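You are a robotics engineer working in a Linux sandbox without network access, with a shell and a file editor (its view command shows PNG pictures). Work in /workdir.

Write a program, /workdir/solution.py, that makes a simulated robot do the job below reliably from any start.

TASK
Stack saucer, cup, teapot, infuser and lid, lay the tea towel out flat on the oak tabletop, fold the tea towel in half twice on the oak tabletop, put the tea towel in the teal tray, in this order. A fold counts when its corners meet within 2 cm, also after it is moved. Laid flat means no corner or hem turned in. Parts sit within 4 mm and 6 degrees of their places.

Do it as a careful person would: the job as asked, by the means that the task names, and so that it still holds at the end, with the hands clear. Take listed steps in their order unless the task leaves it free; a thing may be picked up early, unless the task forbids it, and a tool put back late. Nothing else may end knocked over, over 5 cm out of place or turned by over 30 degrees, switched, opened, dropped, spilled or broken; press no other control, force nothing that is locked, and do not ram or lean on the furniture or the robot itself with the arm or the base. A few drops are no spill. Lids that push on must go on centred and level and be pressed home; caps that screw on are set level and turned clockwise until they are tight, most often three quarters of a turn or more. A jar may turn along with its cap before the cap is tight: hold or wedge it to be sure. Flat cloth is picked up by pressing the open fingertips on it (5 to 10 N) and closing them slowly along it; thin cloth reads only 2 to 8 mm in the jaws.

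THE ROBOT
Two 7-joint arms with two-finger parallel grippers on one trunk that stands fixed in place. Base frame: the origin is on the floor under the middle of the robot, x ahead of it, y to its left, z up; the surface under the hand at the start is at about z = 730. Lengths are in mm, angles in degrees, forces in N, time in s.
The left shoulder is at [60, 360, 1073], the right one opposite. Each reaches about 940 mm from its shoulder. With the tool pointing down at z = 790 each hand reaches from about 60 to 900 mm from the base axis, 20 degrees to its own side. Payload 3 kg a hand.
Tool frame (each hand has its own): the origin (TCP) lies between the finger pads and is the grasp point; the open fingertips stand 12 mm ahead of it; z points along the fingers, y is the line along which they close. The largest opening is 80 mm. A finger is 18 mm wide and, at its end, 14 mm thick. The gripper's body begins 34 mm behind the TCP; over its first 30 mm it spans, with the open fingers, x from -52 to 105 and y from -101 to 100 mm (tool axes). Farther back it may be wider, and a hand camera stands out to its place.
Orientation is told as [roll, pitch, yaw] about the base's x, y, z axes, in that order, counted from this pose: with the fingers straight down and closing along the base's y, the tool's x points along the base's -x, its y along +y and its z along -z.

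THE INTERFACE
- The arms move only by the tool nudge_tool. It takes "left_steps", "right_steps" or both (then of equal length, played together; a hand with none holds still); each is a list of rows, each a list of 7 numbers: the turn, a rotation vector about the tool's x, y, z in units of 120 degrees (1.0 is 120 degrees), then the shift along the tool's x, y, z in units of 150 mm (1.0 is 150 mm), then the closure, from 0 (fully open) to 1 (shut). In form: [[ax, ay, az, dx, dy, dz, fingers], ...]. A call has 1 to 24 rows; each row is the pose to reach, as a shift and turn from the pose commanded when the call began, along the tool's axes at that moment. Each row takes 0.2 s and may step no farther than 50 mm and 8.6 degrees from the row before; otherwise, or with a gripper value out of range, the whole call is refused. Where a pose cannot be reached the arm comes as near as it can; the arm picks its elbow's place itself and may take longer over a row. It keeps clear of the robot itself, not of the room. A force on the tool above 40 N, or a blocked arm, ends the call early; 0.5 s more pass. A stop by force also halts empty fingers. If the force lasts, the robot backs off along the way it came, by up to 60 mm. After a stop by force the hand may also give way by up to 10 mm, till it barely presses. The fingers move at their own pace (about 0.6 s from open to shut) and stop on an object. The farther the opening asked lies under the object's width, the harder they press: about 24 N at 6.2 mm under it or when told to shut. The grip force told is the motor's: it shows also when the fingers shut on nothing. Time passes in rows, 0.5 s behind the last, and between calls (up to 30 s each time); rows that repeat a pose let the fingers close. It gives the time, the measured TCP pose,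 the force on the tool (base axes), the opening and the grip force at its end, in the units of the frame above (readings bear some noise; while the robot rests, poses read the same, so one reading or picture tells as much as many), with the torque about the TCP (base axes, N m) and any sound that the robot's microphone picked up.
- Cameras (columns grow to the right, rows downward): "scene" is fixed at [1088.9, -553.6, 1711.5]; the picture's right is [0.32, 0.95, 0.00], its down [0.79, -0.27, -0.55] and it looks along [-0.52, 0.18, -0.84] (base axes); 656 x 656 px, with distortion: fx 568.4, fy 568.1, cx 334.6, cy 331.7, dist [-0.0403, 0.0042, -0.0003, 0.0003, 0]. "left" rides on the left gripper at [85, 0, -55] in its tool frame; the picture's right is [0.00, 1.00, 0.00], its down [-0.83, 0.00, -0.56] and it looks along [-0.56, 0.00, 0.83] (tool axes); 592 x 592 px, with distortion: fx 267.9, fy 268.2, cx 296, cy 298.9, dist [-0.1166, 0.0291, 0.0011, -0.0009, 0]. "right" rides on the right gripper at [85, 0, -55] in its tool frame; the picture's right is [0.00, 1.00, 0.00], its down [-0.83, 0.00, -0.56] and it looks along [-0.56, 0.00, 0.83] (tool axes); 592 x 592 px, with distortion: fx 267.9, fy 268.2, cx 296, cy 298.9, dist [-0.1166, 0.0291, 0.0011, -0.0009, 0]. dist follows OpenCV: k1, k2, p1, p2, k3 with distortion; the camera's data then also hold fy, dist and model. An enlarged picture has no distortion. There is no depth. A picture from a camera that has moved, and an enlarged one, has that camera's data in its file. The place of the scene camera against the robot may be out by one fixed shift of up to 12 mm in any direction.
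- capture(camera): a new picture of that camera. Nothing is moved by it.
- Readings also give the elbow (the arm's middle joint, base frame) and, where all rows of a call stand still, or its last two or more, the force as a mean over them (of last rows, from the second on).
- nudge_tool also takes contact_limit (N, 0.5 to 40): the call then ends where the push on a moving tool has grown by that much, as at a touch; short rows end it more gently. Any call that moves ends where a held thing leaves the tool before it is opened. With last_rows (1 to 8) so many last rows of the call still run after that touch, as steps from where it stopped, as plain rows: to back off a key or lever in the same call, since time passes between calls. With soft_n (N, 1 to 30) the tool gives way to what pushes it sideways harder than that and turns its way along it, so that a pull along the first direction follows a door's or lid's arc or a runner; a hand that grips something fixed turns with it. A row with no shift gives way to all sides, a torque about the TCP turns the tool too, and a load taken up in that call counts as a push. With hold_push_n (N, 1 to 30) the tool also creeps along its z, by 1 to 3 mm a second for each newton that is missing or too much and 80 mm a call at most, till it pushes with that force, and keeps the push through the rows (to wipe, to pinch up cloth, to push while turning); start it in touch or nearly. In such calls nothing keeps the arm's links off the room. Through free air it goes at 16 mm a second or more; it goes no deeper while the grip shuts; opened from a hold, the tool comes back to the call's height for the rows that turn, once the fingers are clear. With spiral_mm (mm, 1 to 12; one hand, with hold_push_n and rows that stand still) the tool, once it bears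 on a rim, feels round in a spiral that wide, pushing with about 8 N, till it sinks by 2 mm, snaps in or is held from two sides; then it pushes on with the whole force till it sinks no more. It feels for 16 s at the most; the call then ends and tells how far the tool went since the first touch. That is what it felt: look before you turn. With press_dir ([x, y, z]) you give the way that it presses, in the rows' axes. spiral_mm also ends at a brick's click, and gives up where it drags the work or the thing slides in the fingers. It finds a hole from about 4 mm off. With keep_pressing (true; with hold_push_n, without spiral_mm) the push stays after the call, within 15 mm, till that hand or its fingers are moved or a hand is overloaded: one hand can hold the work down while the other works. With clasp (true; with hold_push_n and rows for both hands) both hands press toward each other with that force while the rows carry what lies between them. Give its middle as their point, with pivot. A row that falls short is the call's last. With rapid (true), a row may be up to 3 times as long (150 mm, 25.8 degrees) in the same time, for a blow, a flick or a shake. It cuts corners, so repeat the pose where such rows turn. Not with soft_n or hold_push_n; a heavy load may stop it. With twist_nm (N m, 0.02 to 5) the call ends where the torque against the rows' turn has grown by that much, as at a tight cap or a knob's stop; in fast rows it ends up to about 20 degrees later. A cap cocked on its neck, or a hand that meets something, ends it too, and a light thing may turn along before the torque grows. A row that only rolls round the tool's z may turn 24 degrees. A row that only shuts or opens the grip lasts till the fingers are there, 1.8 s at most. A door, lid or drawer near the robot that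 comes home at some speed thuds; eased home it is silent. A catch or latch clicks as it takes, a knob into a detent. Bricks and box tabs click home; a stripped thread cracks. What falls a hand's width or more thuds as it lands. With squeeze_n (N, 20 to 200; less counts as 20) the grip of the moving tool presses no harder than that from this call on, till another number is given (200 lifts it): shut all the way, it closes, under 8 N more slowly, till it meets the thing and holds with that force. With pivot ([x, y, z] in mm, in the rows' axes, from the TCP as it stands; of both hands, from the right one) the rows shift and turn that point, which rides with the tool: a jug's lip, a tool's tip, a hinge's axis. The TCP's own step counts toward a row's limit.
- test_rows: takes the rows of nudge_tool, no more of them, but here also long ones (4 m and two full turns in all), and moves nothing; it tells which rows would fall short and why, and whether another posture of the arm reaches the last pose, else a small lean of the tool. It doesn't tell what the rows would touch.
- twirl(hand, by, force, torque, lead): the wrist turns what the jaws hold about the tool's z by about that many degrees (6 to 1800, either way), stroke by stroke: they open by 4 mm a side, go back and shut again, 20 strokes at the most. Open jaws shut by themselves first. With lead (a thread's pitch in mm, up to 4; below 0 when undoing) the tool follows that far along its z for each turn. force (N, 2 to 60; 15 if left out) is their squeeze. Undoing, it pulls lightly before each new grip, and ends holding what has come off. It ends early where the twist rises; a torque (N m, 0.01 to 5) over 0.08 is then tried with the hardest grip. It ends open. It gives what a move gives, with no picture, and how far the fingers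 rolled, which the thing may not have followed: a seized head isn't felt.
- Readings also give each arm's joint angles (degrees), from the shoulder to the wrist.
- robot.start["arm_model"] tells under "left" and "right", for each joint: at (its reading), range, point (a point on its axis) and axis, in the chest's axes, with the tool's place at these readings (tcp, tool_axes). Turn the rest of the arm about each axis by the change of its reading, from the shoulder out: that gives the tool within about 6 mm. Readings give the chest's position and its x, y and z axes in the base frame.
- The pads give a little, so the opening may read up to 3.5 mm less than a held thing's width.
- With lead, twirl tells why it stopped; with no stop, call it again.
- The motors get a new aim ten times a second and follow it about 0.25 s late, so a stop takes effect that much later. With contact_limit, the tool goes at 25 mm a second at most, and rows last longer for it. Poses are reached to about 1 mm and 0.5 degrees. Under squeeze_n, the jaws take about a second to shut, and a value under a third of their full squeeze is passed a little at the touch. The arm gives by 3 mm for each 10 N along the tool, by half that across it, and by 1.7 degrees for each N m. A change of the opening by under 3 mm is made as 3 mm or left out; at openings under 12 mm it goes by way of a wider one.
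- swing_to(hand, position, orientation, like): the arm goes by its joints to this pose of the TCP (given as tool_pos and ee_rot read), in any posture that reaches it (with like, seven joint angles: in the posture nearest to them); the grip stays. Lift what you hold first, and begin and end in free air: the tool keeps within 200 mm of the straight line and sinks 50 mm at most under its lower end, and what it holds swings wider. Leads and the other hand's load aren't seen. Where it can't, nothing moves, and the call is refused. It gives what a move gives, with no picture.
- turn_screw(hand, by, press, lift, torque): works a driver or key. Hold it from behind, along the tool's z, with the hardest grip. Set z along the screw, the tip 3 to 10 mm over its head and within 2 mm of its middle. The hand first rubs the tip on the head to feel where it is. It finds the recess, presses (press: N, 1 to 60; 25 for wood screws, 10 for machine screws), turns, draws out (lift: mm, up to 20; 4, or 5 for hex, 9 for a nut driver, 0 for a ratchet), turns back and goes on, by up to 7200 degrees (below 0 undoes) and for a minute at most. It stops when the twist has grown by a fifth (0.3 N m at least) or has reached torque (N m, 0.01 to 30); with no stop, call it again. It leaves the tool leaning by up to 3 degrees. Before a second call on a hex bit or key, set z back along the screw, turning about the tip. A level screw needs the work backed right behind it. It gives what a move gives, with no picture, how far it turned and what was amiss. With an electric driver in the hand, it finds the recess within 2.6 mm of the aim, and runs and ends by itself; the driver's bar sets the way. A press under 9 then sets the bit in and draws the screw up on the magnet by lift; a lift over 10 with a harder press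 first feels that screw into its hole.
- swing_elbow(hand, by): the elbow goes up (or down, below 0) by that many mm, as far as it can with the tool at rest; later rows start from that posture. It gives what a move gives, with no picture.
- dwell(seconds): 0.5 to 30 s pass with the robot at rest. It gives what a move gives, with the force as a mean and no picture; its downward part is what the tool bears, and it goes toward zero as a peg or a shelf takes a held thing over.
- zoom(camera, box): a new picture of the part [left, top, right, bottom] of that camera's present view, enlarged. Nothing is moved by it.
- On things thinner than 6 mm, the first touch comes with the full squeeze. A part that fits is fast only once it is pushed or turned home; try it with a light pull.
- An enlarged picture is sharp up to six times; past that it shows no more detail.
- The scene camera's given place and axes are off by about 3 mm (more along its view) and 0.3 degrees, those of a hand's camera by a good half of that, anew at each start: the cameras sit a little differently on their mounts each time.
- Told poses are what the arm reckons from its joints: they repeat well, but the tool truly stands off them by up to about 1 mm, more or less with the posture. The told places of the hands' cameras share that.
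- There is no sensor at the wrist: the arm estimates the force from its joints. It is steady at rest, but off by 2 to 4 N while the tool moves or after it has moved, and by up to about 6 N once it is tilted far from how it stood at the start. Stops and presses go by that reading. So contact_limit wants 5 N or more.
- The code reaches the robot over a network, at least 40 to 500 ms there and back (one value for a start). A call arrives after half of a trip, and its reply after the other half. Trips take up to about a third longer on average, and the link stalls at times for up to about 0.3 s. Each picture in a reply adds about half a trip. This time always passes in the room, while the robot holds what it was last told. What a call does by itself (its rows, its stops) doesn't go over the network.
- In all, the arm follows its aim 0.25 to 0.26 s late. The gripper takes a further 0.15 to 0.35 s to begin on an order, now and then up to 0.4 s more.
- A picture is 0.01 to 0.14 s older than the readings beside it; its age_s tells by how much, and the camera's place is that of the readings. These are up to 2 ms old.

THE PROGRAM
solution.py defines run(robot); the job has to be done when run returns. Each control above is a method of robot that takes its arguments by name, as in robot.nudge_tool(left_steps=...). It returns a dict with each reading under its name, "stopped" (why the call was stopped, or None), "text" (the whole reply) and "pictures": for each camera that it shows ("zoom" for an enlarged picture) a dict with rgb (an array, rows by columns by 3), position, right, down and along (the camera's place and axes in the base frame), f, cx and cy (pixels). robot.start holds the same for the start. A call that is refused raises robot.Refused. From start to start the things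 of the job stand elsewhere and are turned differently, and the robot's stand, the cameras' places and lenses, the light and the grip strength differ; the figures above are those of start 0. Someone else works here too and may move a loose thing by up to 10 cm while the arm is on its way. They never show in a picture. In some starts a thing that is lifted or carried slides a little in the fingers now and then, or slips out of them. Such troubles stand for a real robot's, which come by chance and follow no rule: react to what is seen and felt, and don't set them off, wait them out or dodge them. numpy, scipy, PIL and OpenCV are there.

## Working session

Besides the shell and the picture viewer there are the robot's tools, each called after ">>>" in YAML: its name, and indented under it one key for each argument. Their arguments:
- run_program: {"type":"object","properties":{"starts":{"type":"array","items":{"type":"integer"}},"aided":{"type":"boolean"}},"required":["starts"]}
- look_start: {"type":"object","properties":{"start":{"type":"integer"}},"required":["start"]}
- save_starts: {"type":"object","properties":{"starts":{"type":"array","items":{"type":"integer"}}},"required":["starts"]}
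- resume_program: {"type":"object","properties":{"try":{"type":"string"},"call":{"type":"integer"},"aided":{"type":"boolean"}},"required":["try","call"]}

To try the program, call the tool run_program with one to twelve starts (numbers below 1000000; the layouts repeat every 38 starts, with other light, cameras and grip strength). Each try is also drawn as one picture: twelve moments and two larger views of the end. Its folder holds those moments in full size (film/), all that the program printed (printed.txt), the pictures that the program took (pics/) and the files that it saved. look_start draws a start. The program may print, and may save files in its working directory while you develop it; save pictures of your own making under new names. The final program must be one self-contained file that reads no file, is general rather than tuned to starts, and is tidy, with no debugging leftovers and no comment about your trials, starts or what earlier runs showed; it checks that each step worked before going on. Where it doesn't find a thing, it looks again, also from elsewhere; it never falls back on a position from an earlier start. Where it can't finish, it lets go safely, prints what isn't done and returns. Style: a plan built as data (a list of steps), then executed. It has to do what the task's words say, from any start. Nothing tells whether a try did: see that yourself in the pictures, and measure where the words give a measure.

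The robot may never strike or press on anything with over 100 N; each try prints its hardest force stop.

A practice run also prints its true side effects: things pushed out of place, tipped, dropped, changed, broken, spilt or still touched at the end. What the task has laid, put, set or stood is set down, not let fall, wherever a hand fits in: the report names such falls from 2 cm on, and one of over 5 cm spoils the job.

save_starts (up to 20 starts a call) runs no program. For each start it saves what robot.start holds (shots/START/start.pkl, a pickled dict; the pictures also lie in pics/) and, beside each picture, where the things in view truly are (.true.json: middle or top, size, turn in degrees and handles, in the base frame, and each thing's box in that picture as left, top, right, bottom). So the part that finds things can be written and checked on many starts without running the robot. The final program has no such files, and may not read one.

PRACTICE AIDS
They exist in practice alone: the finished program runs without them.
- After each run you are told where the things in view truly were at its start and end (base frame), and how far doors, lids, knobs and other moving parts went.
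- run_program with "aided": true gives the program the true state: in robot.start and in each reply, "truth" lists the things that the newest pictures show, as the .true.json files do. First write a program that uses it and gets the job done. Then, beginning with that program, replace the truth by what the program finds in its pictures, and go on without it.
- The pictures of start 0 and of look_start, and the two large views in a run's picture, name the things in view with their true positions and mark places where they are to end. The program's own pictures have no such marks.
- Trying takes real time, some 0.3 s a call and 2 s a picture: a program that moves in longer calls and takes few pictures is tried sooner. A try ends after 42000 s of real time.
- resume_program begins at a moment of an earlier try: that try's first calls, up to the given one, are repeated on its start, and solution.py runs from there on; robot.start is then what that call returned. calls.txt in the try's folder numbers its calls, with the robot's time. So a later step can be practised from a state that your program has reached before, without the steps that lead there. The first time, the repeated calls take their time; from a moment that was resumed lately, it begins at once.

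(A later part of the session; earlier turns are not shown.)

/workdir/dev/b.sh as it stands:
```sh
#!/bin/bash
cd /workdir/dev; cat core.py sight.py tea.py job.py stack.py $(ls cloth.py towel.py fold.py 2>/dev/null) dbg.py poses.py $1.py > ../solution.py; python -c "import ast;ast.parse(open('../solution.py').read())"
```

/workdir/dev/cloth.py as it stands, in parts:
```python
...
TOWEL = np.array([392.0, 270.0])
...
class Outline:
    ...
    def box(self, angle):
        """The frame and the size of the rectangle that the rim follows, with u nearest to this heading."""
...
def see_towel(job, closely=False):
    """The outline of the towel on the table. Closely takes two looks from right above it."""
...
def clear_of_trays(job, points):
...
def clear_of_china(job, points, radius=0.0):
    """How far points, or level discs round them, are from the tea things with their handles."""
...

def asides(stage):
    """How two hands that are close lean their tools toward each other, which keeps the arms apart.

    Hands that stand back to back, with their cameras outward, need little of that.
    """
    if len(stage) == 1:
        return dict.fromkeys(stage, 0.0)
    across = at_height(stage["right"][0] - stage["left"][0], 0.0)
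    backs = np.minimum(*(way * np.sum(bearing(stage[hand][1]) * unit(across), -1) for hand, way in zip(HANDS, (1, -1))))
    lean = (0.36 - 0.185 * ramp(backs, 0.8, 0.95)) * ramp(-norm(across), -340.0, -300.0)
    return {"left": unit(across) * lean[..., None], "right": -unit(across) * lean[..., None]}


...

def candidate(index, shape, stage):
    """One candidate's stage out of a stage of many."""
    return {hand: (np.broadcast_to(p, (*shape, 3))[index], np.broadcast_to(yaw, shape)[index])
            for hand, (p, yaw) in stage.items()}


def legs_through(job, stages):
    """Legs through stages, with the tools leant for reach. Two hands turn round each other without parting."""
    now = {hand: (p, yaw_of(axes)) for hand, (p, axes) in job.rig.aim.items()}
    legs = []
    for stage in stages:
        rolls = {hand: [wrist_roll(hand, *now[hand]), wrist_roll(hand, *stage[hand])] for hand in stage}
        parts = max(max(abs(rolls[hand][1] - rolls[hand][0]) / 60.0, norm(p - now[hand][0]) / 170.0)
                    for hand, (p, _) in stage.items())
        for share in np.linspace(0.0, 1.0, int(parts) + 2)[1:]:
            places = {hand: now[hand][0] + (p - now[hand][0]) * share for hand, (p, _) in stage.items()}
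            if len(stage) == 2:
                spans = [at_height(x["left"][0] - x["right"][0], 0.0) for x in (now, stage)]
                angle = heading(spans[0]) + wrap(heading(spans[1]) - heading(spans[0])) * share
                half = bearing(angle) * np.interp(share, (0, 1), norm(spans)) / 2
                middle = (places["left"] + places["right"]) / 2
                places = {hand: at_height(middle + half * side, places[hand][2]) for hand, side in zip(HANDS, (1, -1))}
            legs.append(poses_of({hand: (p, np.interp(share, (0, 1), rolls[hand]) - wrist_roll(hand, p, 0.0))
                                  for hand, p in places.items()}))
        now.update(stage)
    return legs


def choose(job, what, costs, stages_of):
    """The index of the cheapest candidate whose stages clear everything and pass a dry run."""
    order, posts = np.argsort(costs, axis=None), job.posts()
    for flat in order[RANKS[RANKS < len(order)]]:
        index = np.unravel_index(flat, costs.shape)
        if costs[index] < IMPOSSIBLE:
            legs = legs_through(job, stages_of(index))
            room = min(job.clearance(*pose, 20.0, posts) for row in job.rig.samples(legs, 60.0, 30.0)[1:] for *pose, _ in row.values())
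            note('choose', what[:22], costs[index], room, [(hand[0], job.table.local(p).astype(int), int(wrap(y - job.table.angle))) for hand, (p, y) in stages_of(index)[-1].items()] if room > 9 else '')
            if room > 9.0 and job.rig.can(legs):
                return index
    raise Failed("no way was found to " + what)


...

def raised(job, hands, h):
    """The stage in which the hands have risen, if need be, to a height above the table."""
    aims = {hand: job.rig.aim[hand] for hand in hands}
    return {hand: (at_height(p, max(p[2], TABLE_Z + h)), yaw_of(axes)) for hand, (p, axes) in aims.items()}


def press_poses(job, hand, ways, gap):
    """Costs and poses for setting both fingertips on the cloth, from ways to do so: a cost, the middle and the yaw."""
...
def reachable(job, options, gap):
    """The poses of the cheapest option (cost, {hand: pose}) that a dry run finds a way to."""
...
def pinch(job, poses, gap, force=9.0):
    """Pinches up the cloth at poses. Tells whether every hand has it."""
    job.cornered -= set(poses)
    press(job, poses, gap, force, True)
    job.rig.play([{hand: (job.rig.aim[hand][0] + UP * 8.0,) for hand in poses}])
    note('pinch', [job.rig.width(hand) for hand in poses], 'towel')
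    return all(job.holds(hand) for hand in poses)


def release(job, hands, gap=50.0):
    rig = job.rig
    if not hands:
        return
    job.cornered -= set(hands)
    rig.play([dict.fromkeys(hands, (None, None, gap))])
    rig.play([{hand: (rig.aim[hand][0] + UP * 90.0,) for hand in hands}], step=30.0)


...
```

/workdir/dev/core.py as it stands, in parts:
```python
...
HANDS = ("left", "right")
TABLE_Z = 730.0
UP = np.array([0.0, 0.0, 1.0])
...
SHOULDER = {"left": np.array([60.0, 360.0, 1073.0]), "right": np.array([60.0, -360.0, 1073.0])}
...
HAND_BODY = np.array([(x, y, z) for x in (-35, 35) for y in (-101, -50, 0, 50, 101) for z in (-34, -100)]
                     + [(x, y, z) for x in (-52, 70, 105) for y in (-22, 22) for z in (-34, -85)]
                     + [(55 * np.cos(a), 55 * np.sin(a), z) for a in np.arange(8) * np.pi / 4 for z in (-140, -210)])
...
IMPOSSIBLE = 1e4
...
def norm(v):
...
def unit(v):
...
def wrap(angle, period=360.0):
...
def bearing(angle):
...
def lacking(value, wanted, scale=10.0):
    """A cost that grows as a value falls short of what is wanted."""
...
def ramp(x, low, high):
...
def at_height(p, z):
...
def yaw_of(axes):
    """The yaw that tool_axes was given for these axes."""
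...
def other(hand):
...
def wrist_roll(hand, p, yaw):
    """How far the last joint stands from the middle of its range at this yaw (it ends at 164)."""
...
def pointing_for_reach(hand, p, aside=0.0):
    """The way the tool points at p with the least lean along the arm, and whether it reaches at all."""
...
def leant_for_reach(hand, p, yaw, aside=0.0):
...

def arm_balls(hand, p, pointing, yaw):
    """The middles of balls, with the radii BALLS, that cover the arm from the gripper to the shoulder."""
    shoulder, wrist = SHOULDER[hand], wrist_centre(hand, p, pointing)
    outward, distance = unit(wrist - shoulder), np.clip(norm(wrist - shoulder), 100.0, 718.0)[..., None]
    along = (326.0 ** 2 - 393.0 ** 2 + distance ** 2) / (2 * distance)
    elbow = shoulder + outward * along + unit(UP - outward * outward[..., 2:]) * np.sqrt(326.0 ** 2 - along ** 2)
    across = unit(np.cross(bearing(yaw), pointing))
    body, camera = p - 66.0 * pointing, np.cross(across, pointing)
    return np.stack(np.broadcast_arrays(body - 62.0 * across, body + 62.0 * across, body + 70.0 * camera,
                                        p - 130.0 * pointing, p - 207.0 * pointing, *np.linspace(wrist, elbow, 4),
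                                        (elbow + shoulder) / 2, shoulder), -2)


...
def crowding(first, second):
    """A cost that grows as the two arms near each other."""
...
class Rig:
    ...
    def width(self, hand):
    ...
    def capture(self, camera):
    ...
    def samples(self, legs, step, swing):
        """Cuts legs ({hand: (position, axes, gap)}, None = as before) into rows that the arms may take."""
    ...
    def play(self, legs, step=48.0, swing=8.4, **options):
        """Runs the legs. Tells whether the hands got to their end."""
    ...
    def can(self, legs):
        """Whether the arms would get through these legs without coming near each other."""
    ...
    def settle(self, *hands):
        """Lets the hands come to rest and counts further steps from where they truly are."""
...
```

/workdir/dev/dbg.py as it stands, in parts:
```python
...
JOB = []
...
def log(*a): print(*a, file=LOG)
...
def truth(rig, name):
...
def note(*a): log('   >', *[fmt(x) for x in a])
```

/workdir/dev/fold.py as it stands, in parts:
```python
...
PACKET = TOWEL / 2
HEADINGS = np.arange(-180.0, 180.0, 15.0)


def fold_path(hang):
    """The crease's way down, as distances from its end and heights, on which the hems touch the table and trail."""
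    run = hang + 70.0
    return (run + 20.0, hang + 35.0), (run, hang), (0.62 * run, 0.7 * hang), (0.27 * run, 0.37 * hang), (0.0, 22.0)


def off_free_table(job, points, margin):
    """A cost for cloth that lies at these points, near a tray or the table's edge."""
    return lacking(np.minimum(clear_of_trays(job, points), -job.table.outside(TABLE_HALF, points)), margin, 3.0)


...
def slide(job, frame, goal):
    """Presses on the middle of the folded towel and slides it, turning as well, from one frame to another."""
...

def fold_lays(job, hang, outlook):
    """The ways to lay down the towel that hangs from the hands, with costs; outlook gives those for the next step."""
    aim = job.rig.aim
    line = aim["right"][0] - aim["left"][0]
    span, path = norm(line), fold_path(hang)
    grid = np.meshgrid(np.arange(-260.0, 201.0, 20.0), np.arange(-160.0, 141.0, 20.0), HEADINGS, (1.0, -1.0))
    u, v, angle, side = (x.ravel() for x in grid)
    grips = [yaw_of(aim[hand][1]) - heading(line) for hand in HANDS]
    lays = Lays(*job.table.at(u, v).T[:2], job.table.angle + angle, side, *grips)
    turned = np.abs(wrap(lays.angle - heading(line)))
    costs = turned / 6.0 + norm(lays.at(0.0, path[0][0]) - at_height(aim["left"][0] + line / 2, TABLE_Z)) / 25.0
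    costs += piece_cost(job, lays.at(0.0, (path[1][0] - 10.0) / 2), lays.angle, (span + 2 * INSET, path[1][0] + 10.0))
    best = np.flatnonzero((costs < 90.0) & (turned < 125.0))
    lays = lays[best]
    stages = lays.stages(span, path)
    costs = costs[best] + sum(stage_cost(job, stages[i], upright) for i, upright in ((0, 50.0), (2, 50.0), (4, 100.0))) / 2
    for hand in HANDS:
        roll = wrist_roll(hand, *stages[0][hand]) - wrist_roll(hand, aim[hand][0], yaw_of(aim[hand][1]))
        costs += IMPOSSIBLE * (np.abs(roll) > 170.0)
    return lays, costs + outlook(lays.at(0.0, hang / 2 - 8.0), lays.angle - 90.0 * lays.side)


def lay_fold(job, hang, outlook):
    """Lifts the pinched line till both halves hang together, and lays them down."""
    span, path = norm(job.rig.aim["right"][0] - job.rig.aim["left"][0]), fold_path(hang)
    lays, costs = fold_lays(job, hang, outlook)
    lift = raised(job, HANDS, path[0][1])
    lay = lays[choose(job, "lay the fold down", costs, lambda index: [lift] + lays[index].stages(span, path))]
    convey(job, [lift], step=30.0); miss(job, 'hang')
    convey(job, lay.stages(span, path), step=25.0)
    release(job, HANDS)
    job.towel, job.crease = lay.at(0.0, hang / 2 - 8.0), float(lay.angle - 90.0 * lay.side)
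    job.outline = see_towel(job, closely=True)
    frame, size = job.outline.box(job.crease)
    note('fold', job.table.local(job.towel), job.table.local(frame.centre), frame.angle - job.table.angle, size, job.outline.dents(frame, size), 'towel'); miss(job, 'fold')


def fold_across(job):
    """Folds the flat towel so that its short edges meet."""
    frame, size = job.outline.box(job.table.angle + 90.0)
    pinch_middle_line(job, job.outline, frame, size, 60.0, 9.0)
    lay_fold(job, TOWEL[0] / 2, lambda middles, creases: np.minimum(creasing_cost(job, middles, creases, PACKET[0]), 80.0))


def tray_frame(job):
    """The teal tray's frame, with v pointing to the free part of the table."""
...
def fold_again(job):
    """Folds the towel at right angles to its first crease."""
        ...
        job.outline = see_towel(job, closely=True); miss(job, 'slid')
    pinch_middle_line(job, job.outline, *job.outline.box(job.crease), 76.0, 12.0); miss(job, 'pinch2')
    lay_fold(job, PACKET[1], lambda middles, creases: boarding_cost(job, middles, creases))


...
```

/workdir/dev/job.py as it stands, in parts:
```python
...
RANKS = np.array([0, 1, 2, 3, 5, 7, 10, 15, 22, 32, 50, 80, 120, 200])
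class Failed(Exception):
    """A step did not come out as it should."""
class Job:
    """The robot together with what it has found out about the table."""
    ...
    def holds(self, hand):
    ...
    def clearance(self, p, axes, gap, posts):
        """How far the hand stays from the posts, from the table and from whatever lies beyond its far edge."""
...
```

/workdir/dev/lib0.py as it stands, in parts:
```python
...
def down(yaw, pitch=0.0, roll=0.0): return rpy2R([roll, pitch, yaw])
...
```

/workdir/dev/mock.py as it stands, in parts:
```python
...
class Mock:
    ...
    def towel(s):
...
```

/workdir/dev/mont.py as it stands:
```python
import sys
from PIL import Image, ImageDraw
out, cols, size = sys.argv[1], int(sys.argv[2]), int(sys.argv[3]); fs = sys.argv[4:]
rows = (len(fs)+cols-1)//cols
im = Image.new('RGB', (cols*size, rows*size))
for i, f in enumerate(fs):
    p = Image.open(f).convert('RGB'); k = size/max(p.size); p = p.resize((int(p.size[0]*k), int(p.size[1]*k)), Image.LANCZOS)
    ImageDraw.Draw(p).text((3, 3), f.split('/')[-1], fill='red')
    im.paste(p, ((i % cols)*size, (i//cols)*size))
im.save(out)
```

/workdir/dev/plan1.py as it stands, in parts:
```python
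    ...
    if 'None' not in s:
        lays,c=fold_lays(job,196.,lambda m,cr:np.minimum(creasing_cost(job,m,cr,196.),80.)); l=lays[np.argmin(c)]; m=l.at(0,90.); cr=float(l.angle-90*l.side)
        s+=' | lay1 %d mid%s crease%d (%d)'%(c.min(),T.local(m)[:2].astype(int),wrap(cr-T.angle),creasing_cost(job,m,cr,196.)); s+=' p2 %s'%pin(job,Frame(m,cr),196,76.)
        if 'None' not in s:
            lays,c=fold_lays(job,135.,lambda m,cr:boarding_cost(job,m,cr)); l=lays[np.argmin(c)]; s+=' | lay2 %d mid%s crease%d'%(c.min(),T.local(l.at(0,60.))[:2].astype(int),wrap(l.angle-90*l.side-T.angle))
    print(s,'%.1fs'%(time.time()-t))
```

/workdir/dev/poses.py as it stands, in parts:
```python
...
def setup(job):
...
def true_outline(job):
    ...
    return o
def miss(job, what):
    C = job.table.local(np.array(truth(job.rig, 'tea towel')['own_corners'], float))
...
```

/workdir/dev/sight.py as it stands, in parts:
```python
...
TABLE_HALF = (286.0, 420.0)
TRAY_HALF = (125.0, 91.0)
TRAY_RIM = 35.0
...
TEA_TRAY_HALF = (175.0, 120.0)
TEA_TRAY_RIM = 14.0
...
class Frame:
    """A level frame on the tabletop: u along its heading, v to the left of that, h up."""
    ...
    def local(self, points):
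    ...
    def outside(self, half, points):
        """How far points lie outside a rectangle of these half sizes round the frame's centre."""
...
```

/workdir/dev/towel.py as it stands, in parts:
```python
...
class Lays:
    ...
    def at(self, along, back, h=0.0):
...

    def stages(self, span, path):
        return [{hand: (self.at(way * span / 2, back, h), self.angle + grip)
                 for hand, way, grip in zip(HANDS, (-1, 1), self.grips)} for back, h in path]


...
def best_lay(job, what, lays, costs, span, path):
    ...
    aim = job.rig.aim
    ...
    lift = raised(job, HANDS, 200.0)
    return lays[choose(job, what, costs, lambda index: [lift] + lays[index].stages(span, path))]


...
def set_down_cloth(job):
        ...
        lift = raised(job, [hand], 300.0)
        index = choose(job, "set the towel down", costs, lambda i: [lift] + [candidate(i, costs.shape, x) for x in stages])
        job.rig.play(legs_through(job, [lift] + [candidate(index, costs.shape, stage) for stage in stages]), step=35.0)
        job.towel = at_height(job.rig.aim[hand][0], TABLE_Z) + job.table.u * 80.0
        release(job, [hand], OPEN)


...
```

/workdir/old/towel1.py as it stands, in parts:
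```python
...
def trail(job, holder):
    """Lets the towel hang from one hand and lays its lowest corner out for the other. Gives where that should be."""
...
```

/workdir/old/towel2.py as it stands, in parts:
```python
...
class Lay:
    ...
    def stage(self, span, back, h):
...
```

```bash
cd /workdir; grep -E "^   >|Trace|Error|Failed|STOP|short" runs/053*/log.txt | grep -vE "> towel|convey" | cut -c1-230; python dev/mont.py view/a.png 3 380 $(ls runs/053*/shots/*.png | tail -9)
```

```text
   > ends ([-80.9, -137.5, 0.0] [-86.1, 94.5, 0.0]) TRUE[[118,-154,3],[112,121,1],[-285,110,1],[-279,-163,3]] 1.0
   > reach 0 59.66 ((l [-86.1, 94.5] -88.72 10.00) (r [-80.9, -137.5] -268.72 0.08))
   > pinch (2.90 2.50) TRUE[[97,-148,3],[81,127,1],[-250,123,1],[-259,-154,3]] 0.88
   > choose lay the fold down 67.15 14.60 ((l [-111.0, -130.0, 22.0] -14) (r [111.0, -189.0, 22.0] 165))
   > MISS hang pairs [34,-261,-17] [25,-271,-12] cross [6,-2,2] max 272 t 195.8
   > TRUE[[165,-3,8],[-105,34,2],[-102,31,1],[168,-12,1]] 0.49 outline(50% sure 1.00)
   > fold [18.2, -78.2, 2.0] [16.1, -76.6, 0.0] -100.22 [192.6, 275.2] ([9.0, 4.4, 5.8, 0.9] 7.60) TRUE[[165,-3,8],[-105,34,2],[-102,31,1],[168,-12,1]] 0.49
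   > MISS fold pairs [270,-37,6] [270,-43,0] cross [-3,6,4] max 276 t 219.1
   > within 18.32 59.35
   > ends ([27.8, -2.2, 0.0] [3.9, -150.9, 0.0]) TRUE[[165,-3,8],[-105,34,2],[-102,31,1],[168,-12,1]] 0.49
   > reach 0 33.63 ((l [27.8, -2.2] -99.16 10.00) (r [3.9, -150.9] 80.84 0.08))
   > pinch (5.00 4.00) TRUE[[130,2,5],[-71,30,2],[-68,27,1],[133,-6,1]] 0.37
   > MISS pinch2 pairs [201,-28,3] [201,-33,0] cross [-3,6,2] max 207 t 238.6
   > choose lay the fold down 49.10 2.39 
   > choose lay the fold down 49.34 8.08 
   > choose lay the fold down 49.64 8.42 
   > choose lay the fold down 49.72 8.42 
   > choose lay the fold down 50.60 8.42 
   > choose lay the fold down 51.80 8.42 
   > choose lay the fold down 52.89 2.39 
   > choose lay the fold down 54.01 8.42 
   > choose lay the fold down 54.80 3.74 
   > choose lay the fold down 55.97 5.65 
   > choose lay the fold down 56.89 8.81 
   > choose lay the fold down 58.64 16.36 ((l [120.0, 34.0, 22.0] -89) (r [120.0, -114.0, 22.0] 90))
   > MISS hang pairs [25,-6,-3] [19,-13,-2] cross [5,8,6] max 27 t 240.9
   > TRUE[[33,48,1],[-4,44,1],[1,45,1],[12,32,1]] 0.27 outline(27% sure 1.00)
   > fold [73.2, -45.7, 2.0] [73.7, -47.1, 0.0] 4.96 [146.2, 199.2] ([7.5, 5.4, 13.9, 5.6] 10.82) TRUE[[33,48,1],[-4,44,1],[1,45,1],[12,32,1]] 0.27
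   > MISS fold pairs [37,4,0] [11,-13,0] cross [8,8,0] max 37 t 262.2
   > reach 0 1.33 ((r [73.7, -47.1] -265.04 0.08))
   > TRUE[[40,-45,1],[39,-11,1],[40,-14,1],[26,-23,1]] 0.26 outline(27% sure 1.00)
   > MISS slid pairs [1,-34,0] [-14,-9,0] cross [6,-10,0] max 34 t 279.8
   > reach 0 56.85 ((r [-64.8, -135.9] -2.26 0.08))
   > pinch (4.30) TRUE[[37,-49,1],[31,-29,4],[34,-21,1],[22,-28,1]] 0.24
   > MISS scoop pairs [6,-20,-3] [-12,-7,0] cross [6,-14,2] max 28 t 293.1
   > TRUE[[21,-229,5],[17,-227,9],[16,-212,9],[4,-212,6]] 0.25 outline(26% sure 1.00)
   > tray [-109.2, -81.2, 2.0] [106.5, 88.5, 2.0] TRUE[[21,-229,5],[17,-227,9],[16,-212,9],[4,-212,6]] 0.25
   > MISS tray pairs [4,-2,-4] [-12,0,-3] cross [9,-16,0] max 24 t 306.6
```

```bash
cd /workdir; grep -E "^#" runs/053*/log.txt | cut -c1-210 | sed -n 12,32p
```

```text
#15 nudge_tool L[3] [285.4, 627.6, 1088.1] [0.4, 0.1, 50.3] F[-0.4, 2.1, 2.2] w79.9/0 t=213.2 real=4 
#17 nudge_tool R[9] [636.3, -122.8, 1084.7] [0.2, -0.5, 179.7] F[-0.6, 1.1, 0.4] w79.9/0 t=215.9 real=8 
#18 capture right real=4 
#19 nudge_tool R[11] [636.3, -123.5, 1084.6] [-0.2, 0.5, -0.2] F[1.6, 1.1, -0.1] w79.9/0 t=219.1 real=10 
#20 capture right real=3 
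#22 nudge_tool L[21] [643.5, -8.3, 812.2] [-1.3, -9.1, -92.8] F[-1.1, 0.3, 1.3] w76.0/0 R[21] [615.4, -198.2, 810.7] [0.4, 0.1, 77.2] F[0.9, 0.3, 0.6] w76.0/0 t=224.9 real=15 
#23 nudge_tool L[2] [639.4, -51.5, 800.3] [-0.5, -10.1, -98.9] F[-1.0, 2.6, 1.2] w76.0/0 R[2] [614.4, -201.6, 799.3] [0.4, 0.2, 80.6] F[0.4, 1.6, 0.3] w76.0/0 t=226.1 real=4 
#24 nudge_tool L[3] [638.7, -52.2, 746.1] [-0.3, -10.1, -98.9] F[-1.5, 1.6, 4.5] w76.0/0 R[3] [614.7, -200.8, 745.3] [0.3, 0.1, 80.6] F[0.0, 0.2, 6.5] w76.0/0 t=227.4 real=13 
#25 nudge_tool L[10] [639.7, -53.3, 745.8] [0.3, -10.0, -99.0] F[-1.74, 0.72, 11.7] w5.0/23 R[10] [615.8, -200.3, 745.2] [0.2, -0.1, 80.8] F[-0.47, 1.43, 11.78] w6.5/8 t=237.1 real=191 
#26 nudge_tool L[1] [638.8, -52.4, 746.9] [-0.3, -9.9, -99.0] F[-2.3, -0.1, 1.6] w5.0/23 R[1] [614.0, -201.5, 747.8] [0.2, -0.1, 80.7] F[0.4, 3.0, 0.1] w4.0/23 t=238.6 real=28 
#28 nudge_tool L[5] [639.9, -51.8, 893.2] [-0.7, -9.9, -98.9] F[-1.7, 1.1, -0.8] w5.0/23 R[5] [614.2, -201.3, 894.9] [0.3, -9.5, 80.6] F[0.8, 1.3, -0.6] w4.0/22 t=240.9 real=29 
#29 nudge_tool L[19] [730.4, -15.5, 747.6] [-0.9, -10.1, -89.6] F[-3.6, -0.5, 6.3] w5.0/23 R[19] [729.9, -164.6, 748.8] [0.3, -9.9, 89.9] F[-1.3, 2.2, 6.7] w4.0/23 t=245.4 real=79 
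#30 nudge_tool L[1] [730.4, -15.8, 749.1] [-1.0, -10.2, -89.7] F[-1.55, 0.86, 1.55] w50.0/0 R[1] [729.9, -163.5, 750.1] [0.3, -9.8, 89.7] F[0.27, 0.84, 0.53] w50.0/0 t=248.4 real=40 
#31 nudge_tool L[3] [730.7, -14.3, 835.1] [-0.8, -9.7, -89.8] F[-0.8, -0.3, -0.1] w50.0/0 R[3] [729.4, -165.8, 835.6] [0.3, -9.8, 89.7] F[0.1, 1.3, -0.4] w50.0/0 t=249.9 real=10 
#33 nudge_tool L[21] [322.0, 621.6, 1075.9] [-0.1, 0.7, 43.1] F[0.6, 0.4, 1.5] w79.9/0 t=255.3 real=11 
#34 nudge_tool L[2] [288.1, 629.4, 1089.4] [0.5, 0.3, 49.9] F[-0.4, 0.3, -0.1] w79.9/0 t=256.4 real=4 
#36 nudge_tool R[9] [670.9, -90.4, 1083.8] [0.2, 0.2, 119.8] F[1.1, 0.2, 0.5] w79.9/0 t=259.0 real=6 
#37 capture right real=2 
#38 nudge_tool R[11] [671.3, -90.3, 1083.5] [-0.4, 0.0, -60.2] F[0.1, 0.1, 0.5] w79.9/0 t=262.2 real=7 
#39 capture right real=2 
#41 nudge_tool R[21] [683.2, -99.1, 798.0] [0.1, 0.3, 94.8] F[0.1, 0.5, 0.5] w79.9/0 t=267.7 real=10 
```

View /workdir/view/a.png

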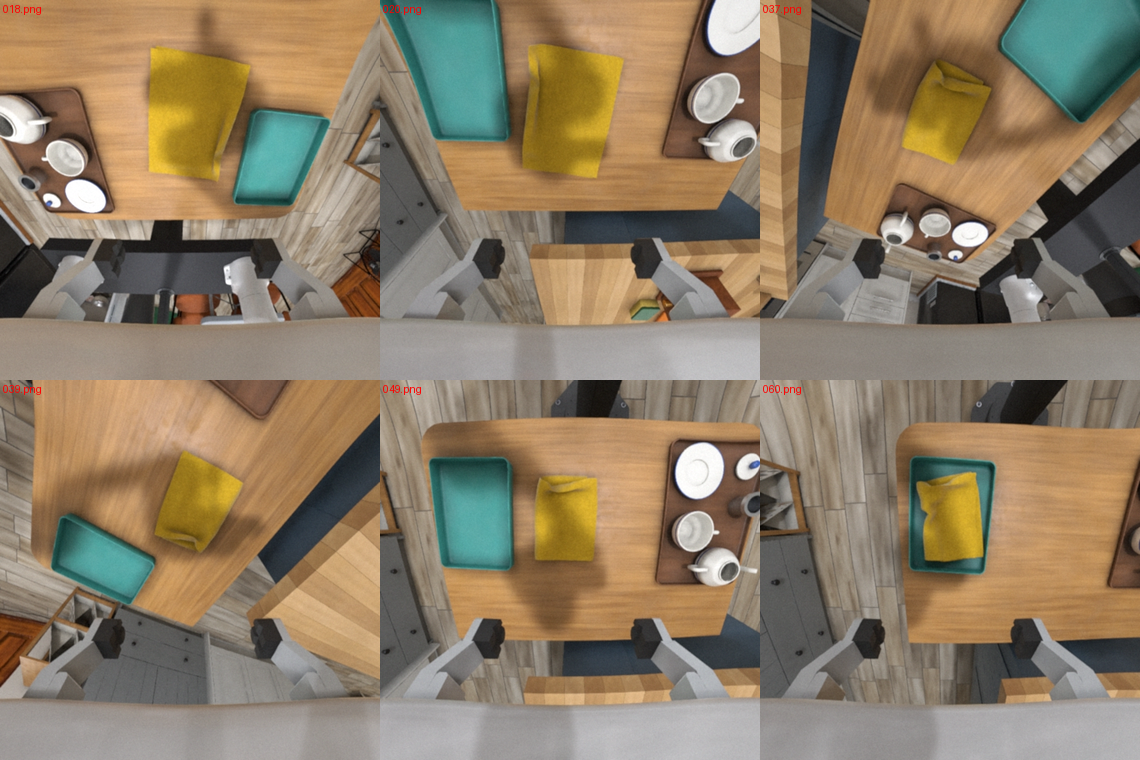

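```bash
cd /workdir; grep -E "convey" runs/053*/log.txt | cut -c1-130; grep -nE "capture|^ *10[5-8]" runs/053*/calls.txt | cut -c1-90 | head; python - <<'E'
import cv2,numpy as np
ims=[]
for n in ('018','020','037','039','049','060'):
    im=cv2.imread('/workdir/runs/053_start3/shots/%s.png'%n); h=cv2.cvtColor(im,cv2.COLOR_BGR2HSV); m=((h[...,0]>20)&(h[...,0]<32)&(h[...,1]>190)).astype(np.uint8)
    k,l,st,c=cv2.connectedComponentsWithStats(m); i=1+np.argmax(st[1:,4]); x,y=c[i].astype(int); r=int(max(st[i,2:4])*0.58)
    im=cv2.copyMakeBorder(im,200,200,200,200,0); ims.append(cv2.resize(im[y+200-r:y+200+r,x+200-r:x+200+r],(380,380),interpolation=cv2.INTER_CUBIC))
cv2.imwrite('/workdir/view/a.png',np.vstack([np.hstack(ims[:3]),np.hstack(ims[3:])]))
E
```

```text
   > convey TRUE[[-64,-145,31],[-98,116,48],[-100,123,44],[-75,-148,32]] 0.09
   > convey TRUE[[170,-17,5],[-103,33,2],[-101,30,1],[172,-26,1]] 0.47
   > convey TRUE[[50,11,50],[25,17,53],[23,13,46],[42,0,44]] 0.08
   > convey TRUE[[40,51,1],[14,51,1],[19,52,1],[20,36,1]] 0.22
   > convey TRUE[[21,-229,5],[17,-227,9],[16,-212,9],[4,-212,7]] 0.24
7:7 8.5 s capture
21:21 39.2 s capture
23:23 40.9 s capture
25:25 42.7 s capture
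28:28 45.8 s capture
30:30 47.6 s capture
32:32 49.3 s capture
36:36 55.1 s capture
46:46 71.3 s capture
48:48 73.1 s capture
```

View /workdir/view/a.png

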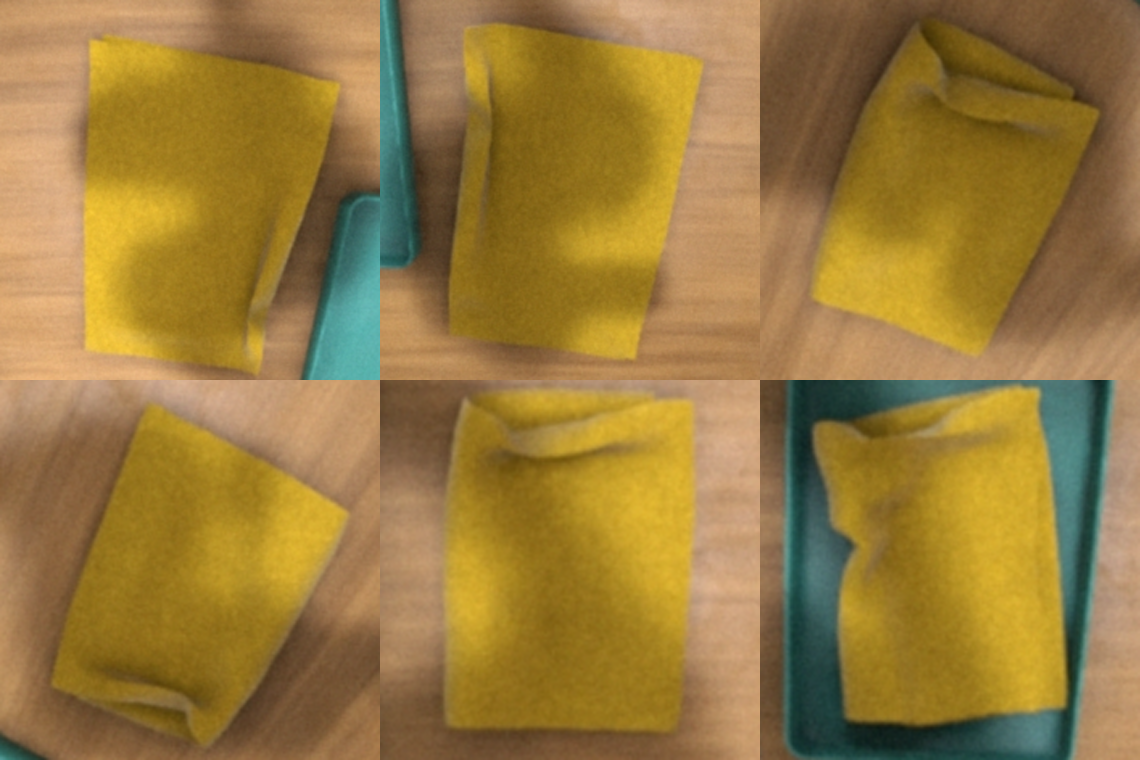

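```bash
cd /workdir; python - <<'E'
s=open('dev/core.py').read()
s=s.replace('''def arm_balls(hand, p, pointing, yaw):''','''def tool_sides(pointing, yaw):
    """The ways from a tool's axis to its camera and along which it closes."""
    across = unit(np.cross(bearing(yaw), pointing))
    return np.cross(across, pointing), across


def arm_balls(hand, p, pointing, yaw):''')
s=s.replace('''    across = unit(np.cross(bearing(yaw), pointing))
    body, camera = p - 66.0 * pointing, np.cross(across, pointing)
''','''    body, (camera, across) = p - 66.0 * pointing, tool_sides(pointing, yaw)
''')
open('dev/core.py','w').write(s)
s=open('dev/cloth.py').read()
a=s.index('def asides('); b=s.index('def candidate(')
s=s[:a]+'''def asides(stage, slant):
    """How the tools lean aside: by the slant as they come down, and toward each other to keep the arms apart.

    Hands that stand back to back, with their cameras outward, need little of that.
    """
    leans = {hand: slant * ramp(TABLE_Z - p[..., 2:], -160.0, -60.0) for hand, (p, _) in stage.items()}
    if len(stage) == 2:
        line = at_height(stage["right"][0] - stage["left"][0], 0.0)
        inward = {"left": unit(line), "right": -unit(line)}
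        backs = np.minimum(*(np.sum(bearing(stage[hand][1]) * inward[hand], -1) for hand in HANDS))
        lean = (0.36 - 0.185 * ramp(backs, 0.8, 0.95)) * ramp(-norm(line), -340.0, -300.0)
        leans = {hand: leans[hand] + inward[hand] * lean[..., None] for hand in HANDS}
    return leans


def poses_of(stage, slant=0.0):
    return {hand: (stage[hand][0], leant_for_reach(hand, *stage[hand], aside)) for hand, aside in asides(stage, slant).items()}


def headroom(job, p, pointing, yaw):
    """How far the lower corners of the gripper's body stay above the table and off the trays."""
    camera, across = tool_sides(pointing, yaw)
    corners = np.array([p - 34.0 * pointing + x * camera + y * across for x, y, z in HAND_BODY if z == -34.0])
    heights = corners[..., 2] - TABLE_Z
    return np.min([np.maximum(frame.outside(half, corners), heights - top) for frame, half, top in (
        (job.table, TABLE_HALF, 0.0), (job.tray, TRAY_HALF, TRAY_RIM + 6.0), (job.tea_tray, TEA_TRAY_HALF, TEA_TRAY_RIM + 6.0))], (0, 1))


def stage_cost(job, stage, upright=30.0, slant=0.0):
    """The cost of hands at places, given as {hand: (positions, yaws)} for any number of candidates at once."""
    cost, arms = 0.0, []
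    for hand, aside in asides(stage, slant).items():
        p, yaw = stage[hand]
        pointing, reached = pointing_for_reach(hand, p, aside)
        arms.append(arm_balls(hand, p, pointing, yaw))
        cost = cost + upright * (1.0 - np.sum(pointing * unit(aside - UP), -1)) + ~reached * IMPOSSIBLE
        cost = cost + lacking(160.0 - np.abs(wrist_roll(hand, p, yaw)), 25.0, 4.0)
        room = clear_of_china(job, arms[-1][..., :6, :] - UP * 35.0, 45.0).min(-1)
        cost = cost + lacking(room, 35.0, 4.0) + lacking(room, 20.0, 1.0)
        cost = cost + lacking(headroom(job, p, pointing, yaw), 11.0, 0.3)
        cost = cost + lacking(np.maximum(clear_of_trays(job, p), p[..., 2] - TABLE_Z - 15.0), 55.0, 1.5)
        cost = cost + lacking(p[..., 0], 230.0) + lacking(-job.table.local(p)[..., 0], 100.0 - TABLE_HALF[0], 2.0)
    return cost + crowding(*arms, *(SHOULDER[other(hand)][None] for hand in stage if len(stage) == 1))


'''+s[b:]
s=s.replace('def legs_through(job, stages):','def legs_through(job, stages, slant=0.0):').replace('''                                  for hand, p in places.items()}))''','''                                  for hand, p in places.items()}, slant))''')
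a=s.index('def choose('); b=s.index('def raised(')
s=s[:a]+'''def choose(job, what, costs, legs_of):
    """The index of the cheapest candidate whose legs clear everything and pass a dry run."""
    order, posts = np.argsort(costs, axis=None), job.posts()
    for flat in order[RANKS[RANKS < len(order)]]:
        index = np.unravel_index(flat, costs.shape)
        if costs[index] < IMPOSSIBLE:
            legs = legs_of(index)
            rows = job.rig.samples(legs, 60.0, 30.0)[1:]
            room = min(job.clearance(p, axes, 20.0, posts) for row in rows for p, axes, _ in row.values())
            note('choose', what[:22], costs[index], room, [(hand[0], job.table.local(p).astype(int), int(wrap(yaw_of(y) - job.table.angle))) for hand, (p, y) in legs[-1].items()] if room > 8 else '')
            if room > 8.0 and job.rig.can(legs):
                return index
    raise Failed("no way was found to " + what)


def convey(job, stages, step=40.0, slant=0.0):
    """Takes the cloth through stages and checks that the hands still have it."""
    arrived = job.rig.play(legs_through(job, stages, slant), step=step)
    note('convey', 'towel')
    if not all(job.holds(hand) for stage in stages for hand in stage):
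        raise Failed("the towel slipped out of the fingers")
    if not arrived:
        raise Failed("the hands did not get through with the towel")


'''+s[b:]
s=s.replace('''    job.rig.play([{hand: (job.rig.aim[hand][0] + UP * 8.0,) for hand in poses}])
''','''    job.rig.play([{hand: (job.rig.aim[hand][0] + UP * (5.0 + 0.3 * force),) for hand in poses}])
    job.rig.settle(*poses)
''')
s=s.replace('''def release(job, hands, gap=50.0):
    rig = job.rig''','''def release(job, hands, gap=50.0, onward=0.0):
    """Opens the hands and lifts them away, after a level shift onward that tips the pleat over."""
    rig = job.rig''').replace('''    rig.play([{hand: (rig.aim[hand][0] + UP * 90.0,) for hand in hands}], step=30.0)
''','''    rig.play([{hand: (rig.aim[hand][0] + onward + UP * h,) for hand in hands} for h in (8.0, 90.0)], step=30.0)
''')
open('dev/cloth.py','w').write(s)
s=open('dev/towel.py').read()
s=s.replace("lambda index: [lift] + lays[index].stages(span, path))]","lambda index: legs_through(job, [lift] + lays[index].stages(span, path)))]")
s=s.replace('''        index = choose(job, "set the towel down", costs, lambda i: [lift] + [candidate(i, costs.shape, x) for x in stages])
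        job.rig.play(legs_through(job, [lift] + [candidate(index, costs.shape, stage) for stage in stages]), step=35.0)
''','''
        def legs_of(index):
            return legs_through(job, [lift] + [candidate(index, costs.shape, stage) for stage in stages])

        job.rig.play(legs_of(choose(job, "set the towel down", costs, legs_of)), step=35.0)
''')
s=s.replace('''    def stages(self, span, path):
        return [{hand: (self.at(way''','''    def onward(self):
        return self.angle - 90.0 * self.side

    def stages(self, span, path):
        return [{hand: (self.at(way''')
open('dev/towel.py','w').write(s)
s=open('dev/fold.py').read()
a=s.index('def fold_path('); b=s.index('def off_free_table(')
s=s[:a]+'''def fold_path(hang, brush):
    """The crease's way down, as distances from its end and heights. The hems first brush the table, then trail."""
    low = hang - 20.0
    return (low + brush + 30.0, low + 30.0), (low + brush + 10.0, low + 7.0), (low + 10.0, low - 12.0), (0.45 * low, 0.6 * low), (0.0, 35.0)


'''+s[b:]
s=s.replace("HEADINGS =","SLANT = -0.55\nHEADINGS =")
s=s.replace("def fold_lays(job, hang, outlook):","def fold_lays(job, hang, path, outlook):").replace("span, path = norm(line), fold_path(hang)","span = norm(line)")
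s=s.replace('''    costs = costs[best] + sum(stage_cost(job, stages[i], upright) for i, upright in ((0, 50.0), (2, 50.0), (4, 100.0))) / 2
''','''    slant = bearing(lays.onward()) * SLANT
    costs = costs[best] + sum(stage_cost(job, stages[i], upright, slant) for i, upright in ((0, 50.0), (2, 50.0), (4, 150.0))) / 2
''').replace("lays.angle - 90.0 * lays.side)","lays.onward())").replace("hang / 2 - 8.0","hang / 2 - 16.0")
a=s.index('def lay_fold('); b=s.index('    job.outline = see_towel(job, closely=True)\n    frame, size = job.outline.box(job.crease)\n    note(')
s=s[:a]+'''def lay_fold(job, hang, brush, outlook):
    """Lifts the pinched line till both halves hang together, and lays them down."""
    span, path = norm(job.rig.aim["right"][0] - job.rig.aim["left"][0]), fold_path(hang, brush)
    lays, costs = fold_lays(job, hang, path, outlook)
    lift = raised(job, HANDS, path[0][1] + 10.0)
    lay = lays[choose(job, "lay the fold down", costs, lambda index: legs_through(
        job, [lift] + lays[index].stages(span, path), bearing(lays[index].onward()) * SLANT))]
    convey(job, [lift], step=30.0); miss(job, 'hang', lay.onward())
    convey(job, lay.stages(span, path)[:3], 28.0, bearing(lay.onward()) * SLANT); miss(job, 'brush', lay.onward())
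    convey(job, lay.stages(span, path)[3:], 28.0, bearing(lay.onward()) * SLANT); miss(job, 'down', lay.onward())
    release(job, HANDS, 24.0, bearing(lay.onward()) * 45.0)
    job.towel, job.crease = lay.at(0.0, hang / 2 - 16.0), float(lay.onward())
'''+s[b:]
s=s.replace("size, 60.0, 9.0)\n    lay_fold(job, TOWEL[0] / 2, lambda","size, 76.0, 9.0)\n    lay_fold(job, PACKET[0], 55.0, lambda").replace("lay_fold(job, PACKET[1], lambda","lay_fold(job, PACKET[1], 110.0, lambda").replace("76.0, 12.0)","76.0, 14.0)")
open('dev/fold.py','w').write(s)
s=open('dev/poses.py').read()
a=s.index('def miss(')
s=s[:a]+'''def miss(job, what, angle=None):
    C = np.array(truth(job.rig, 'tea towel')['own_corners'], float)
    if angle is None: angle = getattr(job, 'crease', job.table.angle)
    L = Frame(C.mean(0), angle).local(C); f = lambda v: str(np.round(v).astype(int).tolist()).replace(' ', '')
    D = [norm(C[i] - C[j]) for i, j in ((0, 3), (1, 2), (0, 1), (3, 2), (0, 2), (1, 3))]
    log('   > MISS', what, f(L), 'f1', f(D[:2]), 'max', int(max(D)), 'w', [job.rig.width(h) for h in HANDS if job.holds(h)], 't', job.rig.reading['time_s'])
'''
open('dev/poses.py','w').write(s)
E
sed -i 's/fold_lays(job,196.,/fold_lays(job,196.,fold_path(196.,55.),/; s/fold_lays(job,135.,/fold_lays(job,135.,fold_path(135.,110.),/; s/270,60\./270,76./' dev/plan1.py
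cat > dev/e32.py <<'E'
def scoop_test(job, force, gap, inside):
    frame, size = job.outline.box(job.crease); grip = frame.at(size[0] / 2 - inside, 0.0)
    poses = reachable(job, press_poses(job, 'right', [(0.0, grip, frame.angle + 90.0)], gap), gap)
    miss(job, 'TEST %s' % ((force, gap, inside),)); pinch(job, poses, gap, force); miss(job, 'scoop'); job.rig.capture('right')
    yaw = yaw_of(poses['right'][1])
    convey(job, [{'right': (grip + frame.u * u + UP * h, yaw)} for u, h in ((10, 50), (50, 70), (75, 30))], step=20.0); miss(job, 'dragged')
    release(job, ['right'], 24.0, frame.u * 25.0); job.towel = frame.centre + frame.u * 50
    job.outline = see_towel(job); miss(job, 'after')
def run(robot):
    job = Job(robot); JOB.append(job); setup(job)
    try:
        job.outline = true_outline(job)
        fold_across(job); fold_again(job)
        slide(job, job.outline.box(job.crease)[0], Frame(tray_frame(job).at(0.0, 345.0), tray_frame(job).angle - 90.0))
        job.outline = see_towel(job)
        scoop_test(job, 22., 60., 18.); scoop_test(job, 22., 80., 30.); scoop_test(job, 22., 48., 12.)
    except Exception:
        import traceback; log(traceback.format_exc())
E
dev/b.sh e32; cd /tmp; python /workdir/dev/plan1.py
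```

```text
0 lane11 p1 None 0.0s
4 lane13 p1 None 0.0s
32 lane-18 p1 68 l-90/10 r90/0 | lay1 107 mid[-170  -60] crease-180 (64) p2 111 l0/10 r-180/10 | lay2 104 mid[-77 -55] crease15 0.9s
1 lane-42 p1 17 l-90/0 r90/0 | lay1 39 mid[-170  -60] crease-180 (37) p2 41 l-180/10 r0/10 | lay2 63 mid[-57 -75] crease15 0.9s
3 lane-18 p1 64 l-90/10 r90/0 | lay1 39 mid[-170  -40] crease-180 (30) p2 36 l-180/10 r0/10 | lay2 57 mid[-20 -60] crease0 1.0s
26 lane-30 p1 36 l-90/0 r90/0 | lay1 39 mid[ 10 -40] crease0 (36) p2 39 l-180/10 r0/10 | lay2 64 mid[ 42 -64] crease-15 1.1s
7 lane-22 p1 53 l-90/10 r90/0 | lay1 41 mid[-170  -60] crease-180 (36) p2 39 l-180/10 r0/10 | lay2 58 mid[ 20 -80] crease0 1.1s
2 lane-18 p1 48 l90/0 r90/0 | lay1 32 mid[-170  -39] crease-180 (7) p2 18 l-180/0 r0/10 | lay2 49 mid[-120  -20] crease-90 1.0s
10 lane-21 p1 55 l-90/10 r90/0 | lay1 15 mid[-170  -39] crease-180 (7) p2 20 l-180/0 r0/10 | lay2 52 mid[-120  -20] crease-90 0.9s
9 lane-22 p1 46 l90/0 r90/0 | lay1 30 mid[-170  -39] crease-180 (7) p2 18 l-180/0 r0/10 | lay2 53 mid[-140  -20] crease-90 1.0s
12 lane-20 p1 55 l90/0 r90/0 | lay1 55 mid[-169  -20] crease-180 (7) p2 20 l-180/0 r0/10 | lay2 50 mid[-160  -20] crease-90 1.0s
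```

>>> resume_program:
  try: "042_start3"
  call: 106
  aided: true

```text
start 3: the program ran to its end; ended at 223 s after 30 calls; force stops 0; side effects: none; picture: runs/054_start3/film.png
truly, at the start (base frame, mm): blue-rimmed saucer middle [435.0, 180.0, 741.0], turned -90.0 degrees; wide teacup middle [570.0, 180.0, 759.0], turned 90.0 degrees; little teapot middle [658.0, 257.0, 770.0], turned -90.0 degrees; tea infuser middle [505.0, 303.0, 758.0], turned -90.0 degrees; teapot lid middle [418.0, 303.0, 748.0], turned -90.0 degrees; tea towel middle [617.0, -49.0, 748.0], its own corners [[552.0, -31.0, 731.0], [529.0, -118.0, 742.0], [539.0, -50.0, 770.0], [708.0, 47.0, 731.0]], 29% lying open; oak tabletop top [611.0, -50.0, 730.0], turned -90.0 degrees; basket top [537.0, -345.0, 734.0], turned -93.0 degrees; teal tray middle [537.0, -345.0, 747.0], turned -93.0 degrees; wooden tea tray middle [540.0, 228.0, 737.0], turned -90.0 degrees
truly, at the end (base frame, mm): blue-rimmed saucer middle [435.0, 180.0, 741.0], turned -90.0 degrees; wide teacup middle [570.0, 180.0, 759.0], turned 90.0 degrees; little teapot middle [658.0, 257.0, 770.0], turned -90.0 degrees; tea infuser middle [505.0, 303.0, 758.0], turned -90.0 degrees; teapot lid middle [418.0, 303.0, 748.0], turned -90.0 degrees; tea towel middle [638.0, -74.0, 734.0], its own corners [[518.0, -198.0, 732.0], [580.0, 73.0, 734.0], [594.0, 91.0, 731.0], [512.0, -173.0, 732.0]], 50% lying open; oak tabletop top [611.0, -50.0, 730.0], turned -90.0 degrees; basket top [537.0, -345.0, 734.0], turned -93.0 degrees
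truly, parts that move: coffee mill drawer slides from 0 (shut) to 70 (open) mm: -0 at the start, -0 to -0 on the way, -0 at the end
```

```bash
cd /workdir; cat > dev/crop.py <<'E'
import cv2,numpy as np,sys
ims=[]; S=int(sys.argv[2]); n=int(sys.argv[1])
for f in sys.argv[3:]:
    im=cv2.imread(f); h=cv2.cvtColor(im,cv2.COLOR_BGR2HSV); m=((h[...,0]>20)&(h[...,0]<34)&(h[...,1]>170)).astype(np.uint8)
    k,l,st,c=cv2.connectedComponentsWithStats(m)
    if k>1:
        i=1+np.argmax(st[1:,4]); x,y=(st[i,:2]+st[i,2:4]//2); r=max(int(max(st[i,2:4])*0.58),40)
        im=cv2.copyMakeBorder(im,400,400,400,400,0)[y+400-r:y+400+r,x+400-r:x+400+r]
    im=cv2.resize(im,(S,S),interpolation=cv2.INTER_CUBIC); cv2.putText(im,f.split('/')[1][4:]+' '+f[-7:-4],(3,13),0,0.45,(0,0,255),1); ims.append(im)
while len(ims)%n: ims.append(0*ims[0])
cv2.imwrite('/workdir/view/a.png',np.vstack([np.hstack(ims[i:i+n]) for i in range(0,len(ims),n)]))
E
grep -E "MISS|> fold|Trace|Error|Failed|STOP|short" runs/054*/log.txt | cut -c1-170; python dev/crop.py 4 290 runs/054*/shots/*.png
```

```text
   > MISS hang [[49,-122,43],[-30,111,30],[-38,130,42],[19,-119,38]] f1 [30,24] max 266 w [2.9, 4.0] t 195.7
   > MISS brush [[28,-122,1],[-19,116,1],[1,131,2],[-10,-124,1]] f1 [38,25] max 255 w [2.9, 4.0] t 198.6
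   > MISS down [[6,-150,1],[-4,128,3],[5,149,1],[-7,-128,2]] f1 [26,23] max 299 w [2.9, 4.0] t 201.0
#13 nudge_tool L[5] [769.1, 14.0, 770.2] [-6.1, -17.0, -103.6] F[-0.7, 1.0, 0.6] w23.8/0 R[5] [724.1, -213.3, 773.3] [28.9, -8.7, 73.5] F[-0.5, 0.6, 0.3] w24.1/0 t=203.5 
   > fold [23.6, -23.3, 2.0] [24.7, -23.6, 0.0] -15.52 [188.1, 285.5] ([13.2, 9.2, 8.7, 7.4] 9.86) TRUE[[-93,-148,2],[-31,123,4],[-17,141,1],[-99,-123,2]] 0.5
   > MISS fold [[6,-150,2],[-4,128,4],[5,149,1],[-6,-127,2]] f1 [26,23] max 298 w [] t 215.1
#21 test_rows  real=8  right hand would fall short: row 4, 5, 6 (row 4: the arm would meet the other arm; short by 77.0 mm and 101.0 degrees; another posture of the arm r
#22 test_rows  real=6  right hand would fall short: row 4, 5, 6 (row 4: the arm would meet the other arm; short by 60.0 mm and 79.0 degrees; another posture of the arm re
#23 test_rows  real=5  right hand would fall short: row 4, 5, 6 (row 4: the arm would meet the other arm; short by 67.0 mm and 88.0 degrees; another posture of the arm re
#26 test_rows  real=5  left hand would fall short: row 4 (row 4: the arm would meet the other arm; short by 16.0 mm and 1.0 degrees; another posture of the arm reaches th
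#27 test_rows  real=8  right hand would fall short: row 4, 5, 6, 7 (row 4: the arm would meet the other arm; short by 61.0 mm and 80.0 degrees; another posture of the arm
#28 test_rows  real=9  left hand would fall short: row 4 (row 4: the arm would meet the other arm; short by 64.0 mm and 4.0 degrees; another posture of the arm reaches th
#29 test_rows  real=13  left hand would fall short: row 3, 4, 5, 6, 7 (row 3: joint 7 at its end (1 is at the shoulder); short by 53.0 mm and 69.0 degrees; another postur
#30 test_rows  real=10  left hand would fall short: row 4 (row 4: the arm would meet the other arm; short by 57.0 mm and 3.0 degrees; another posture of the arm reaches t
Traceback (most recent call last):
<run_path>.Failed: the hands do not get to the towel
```

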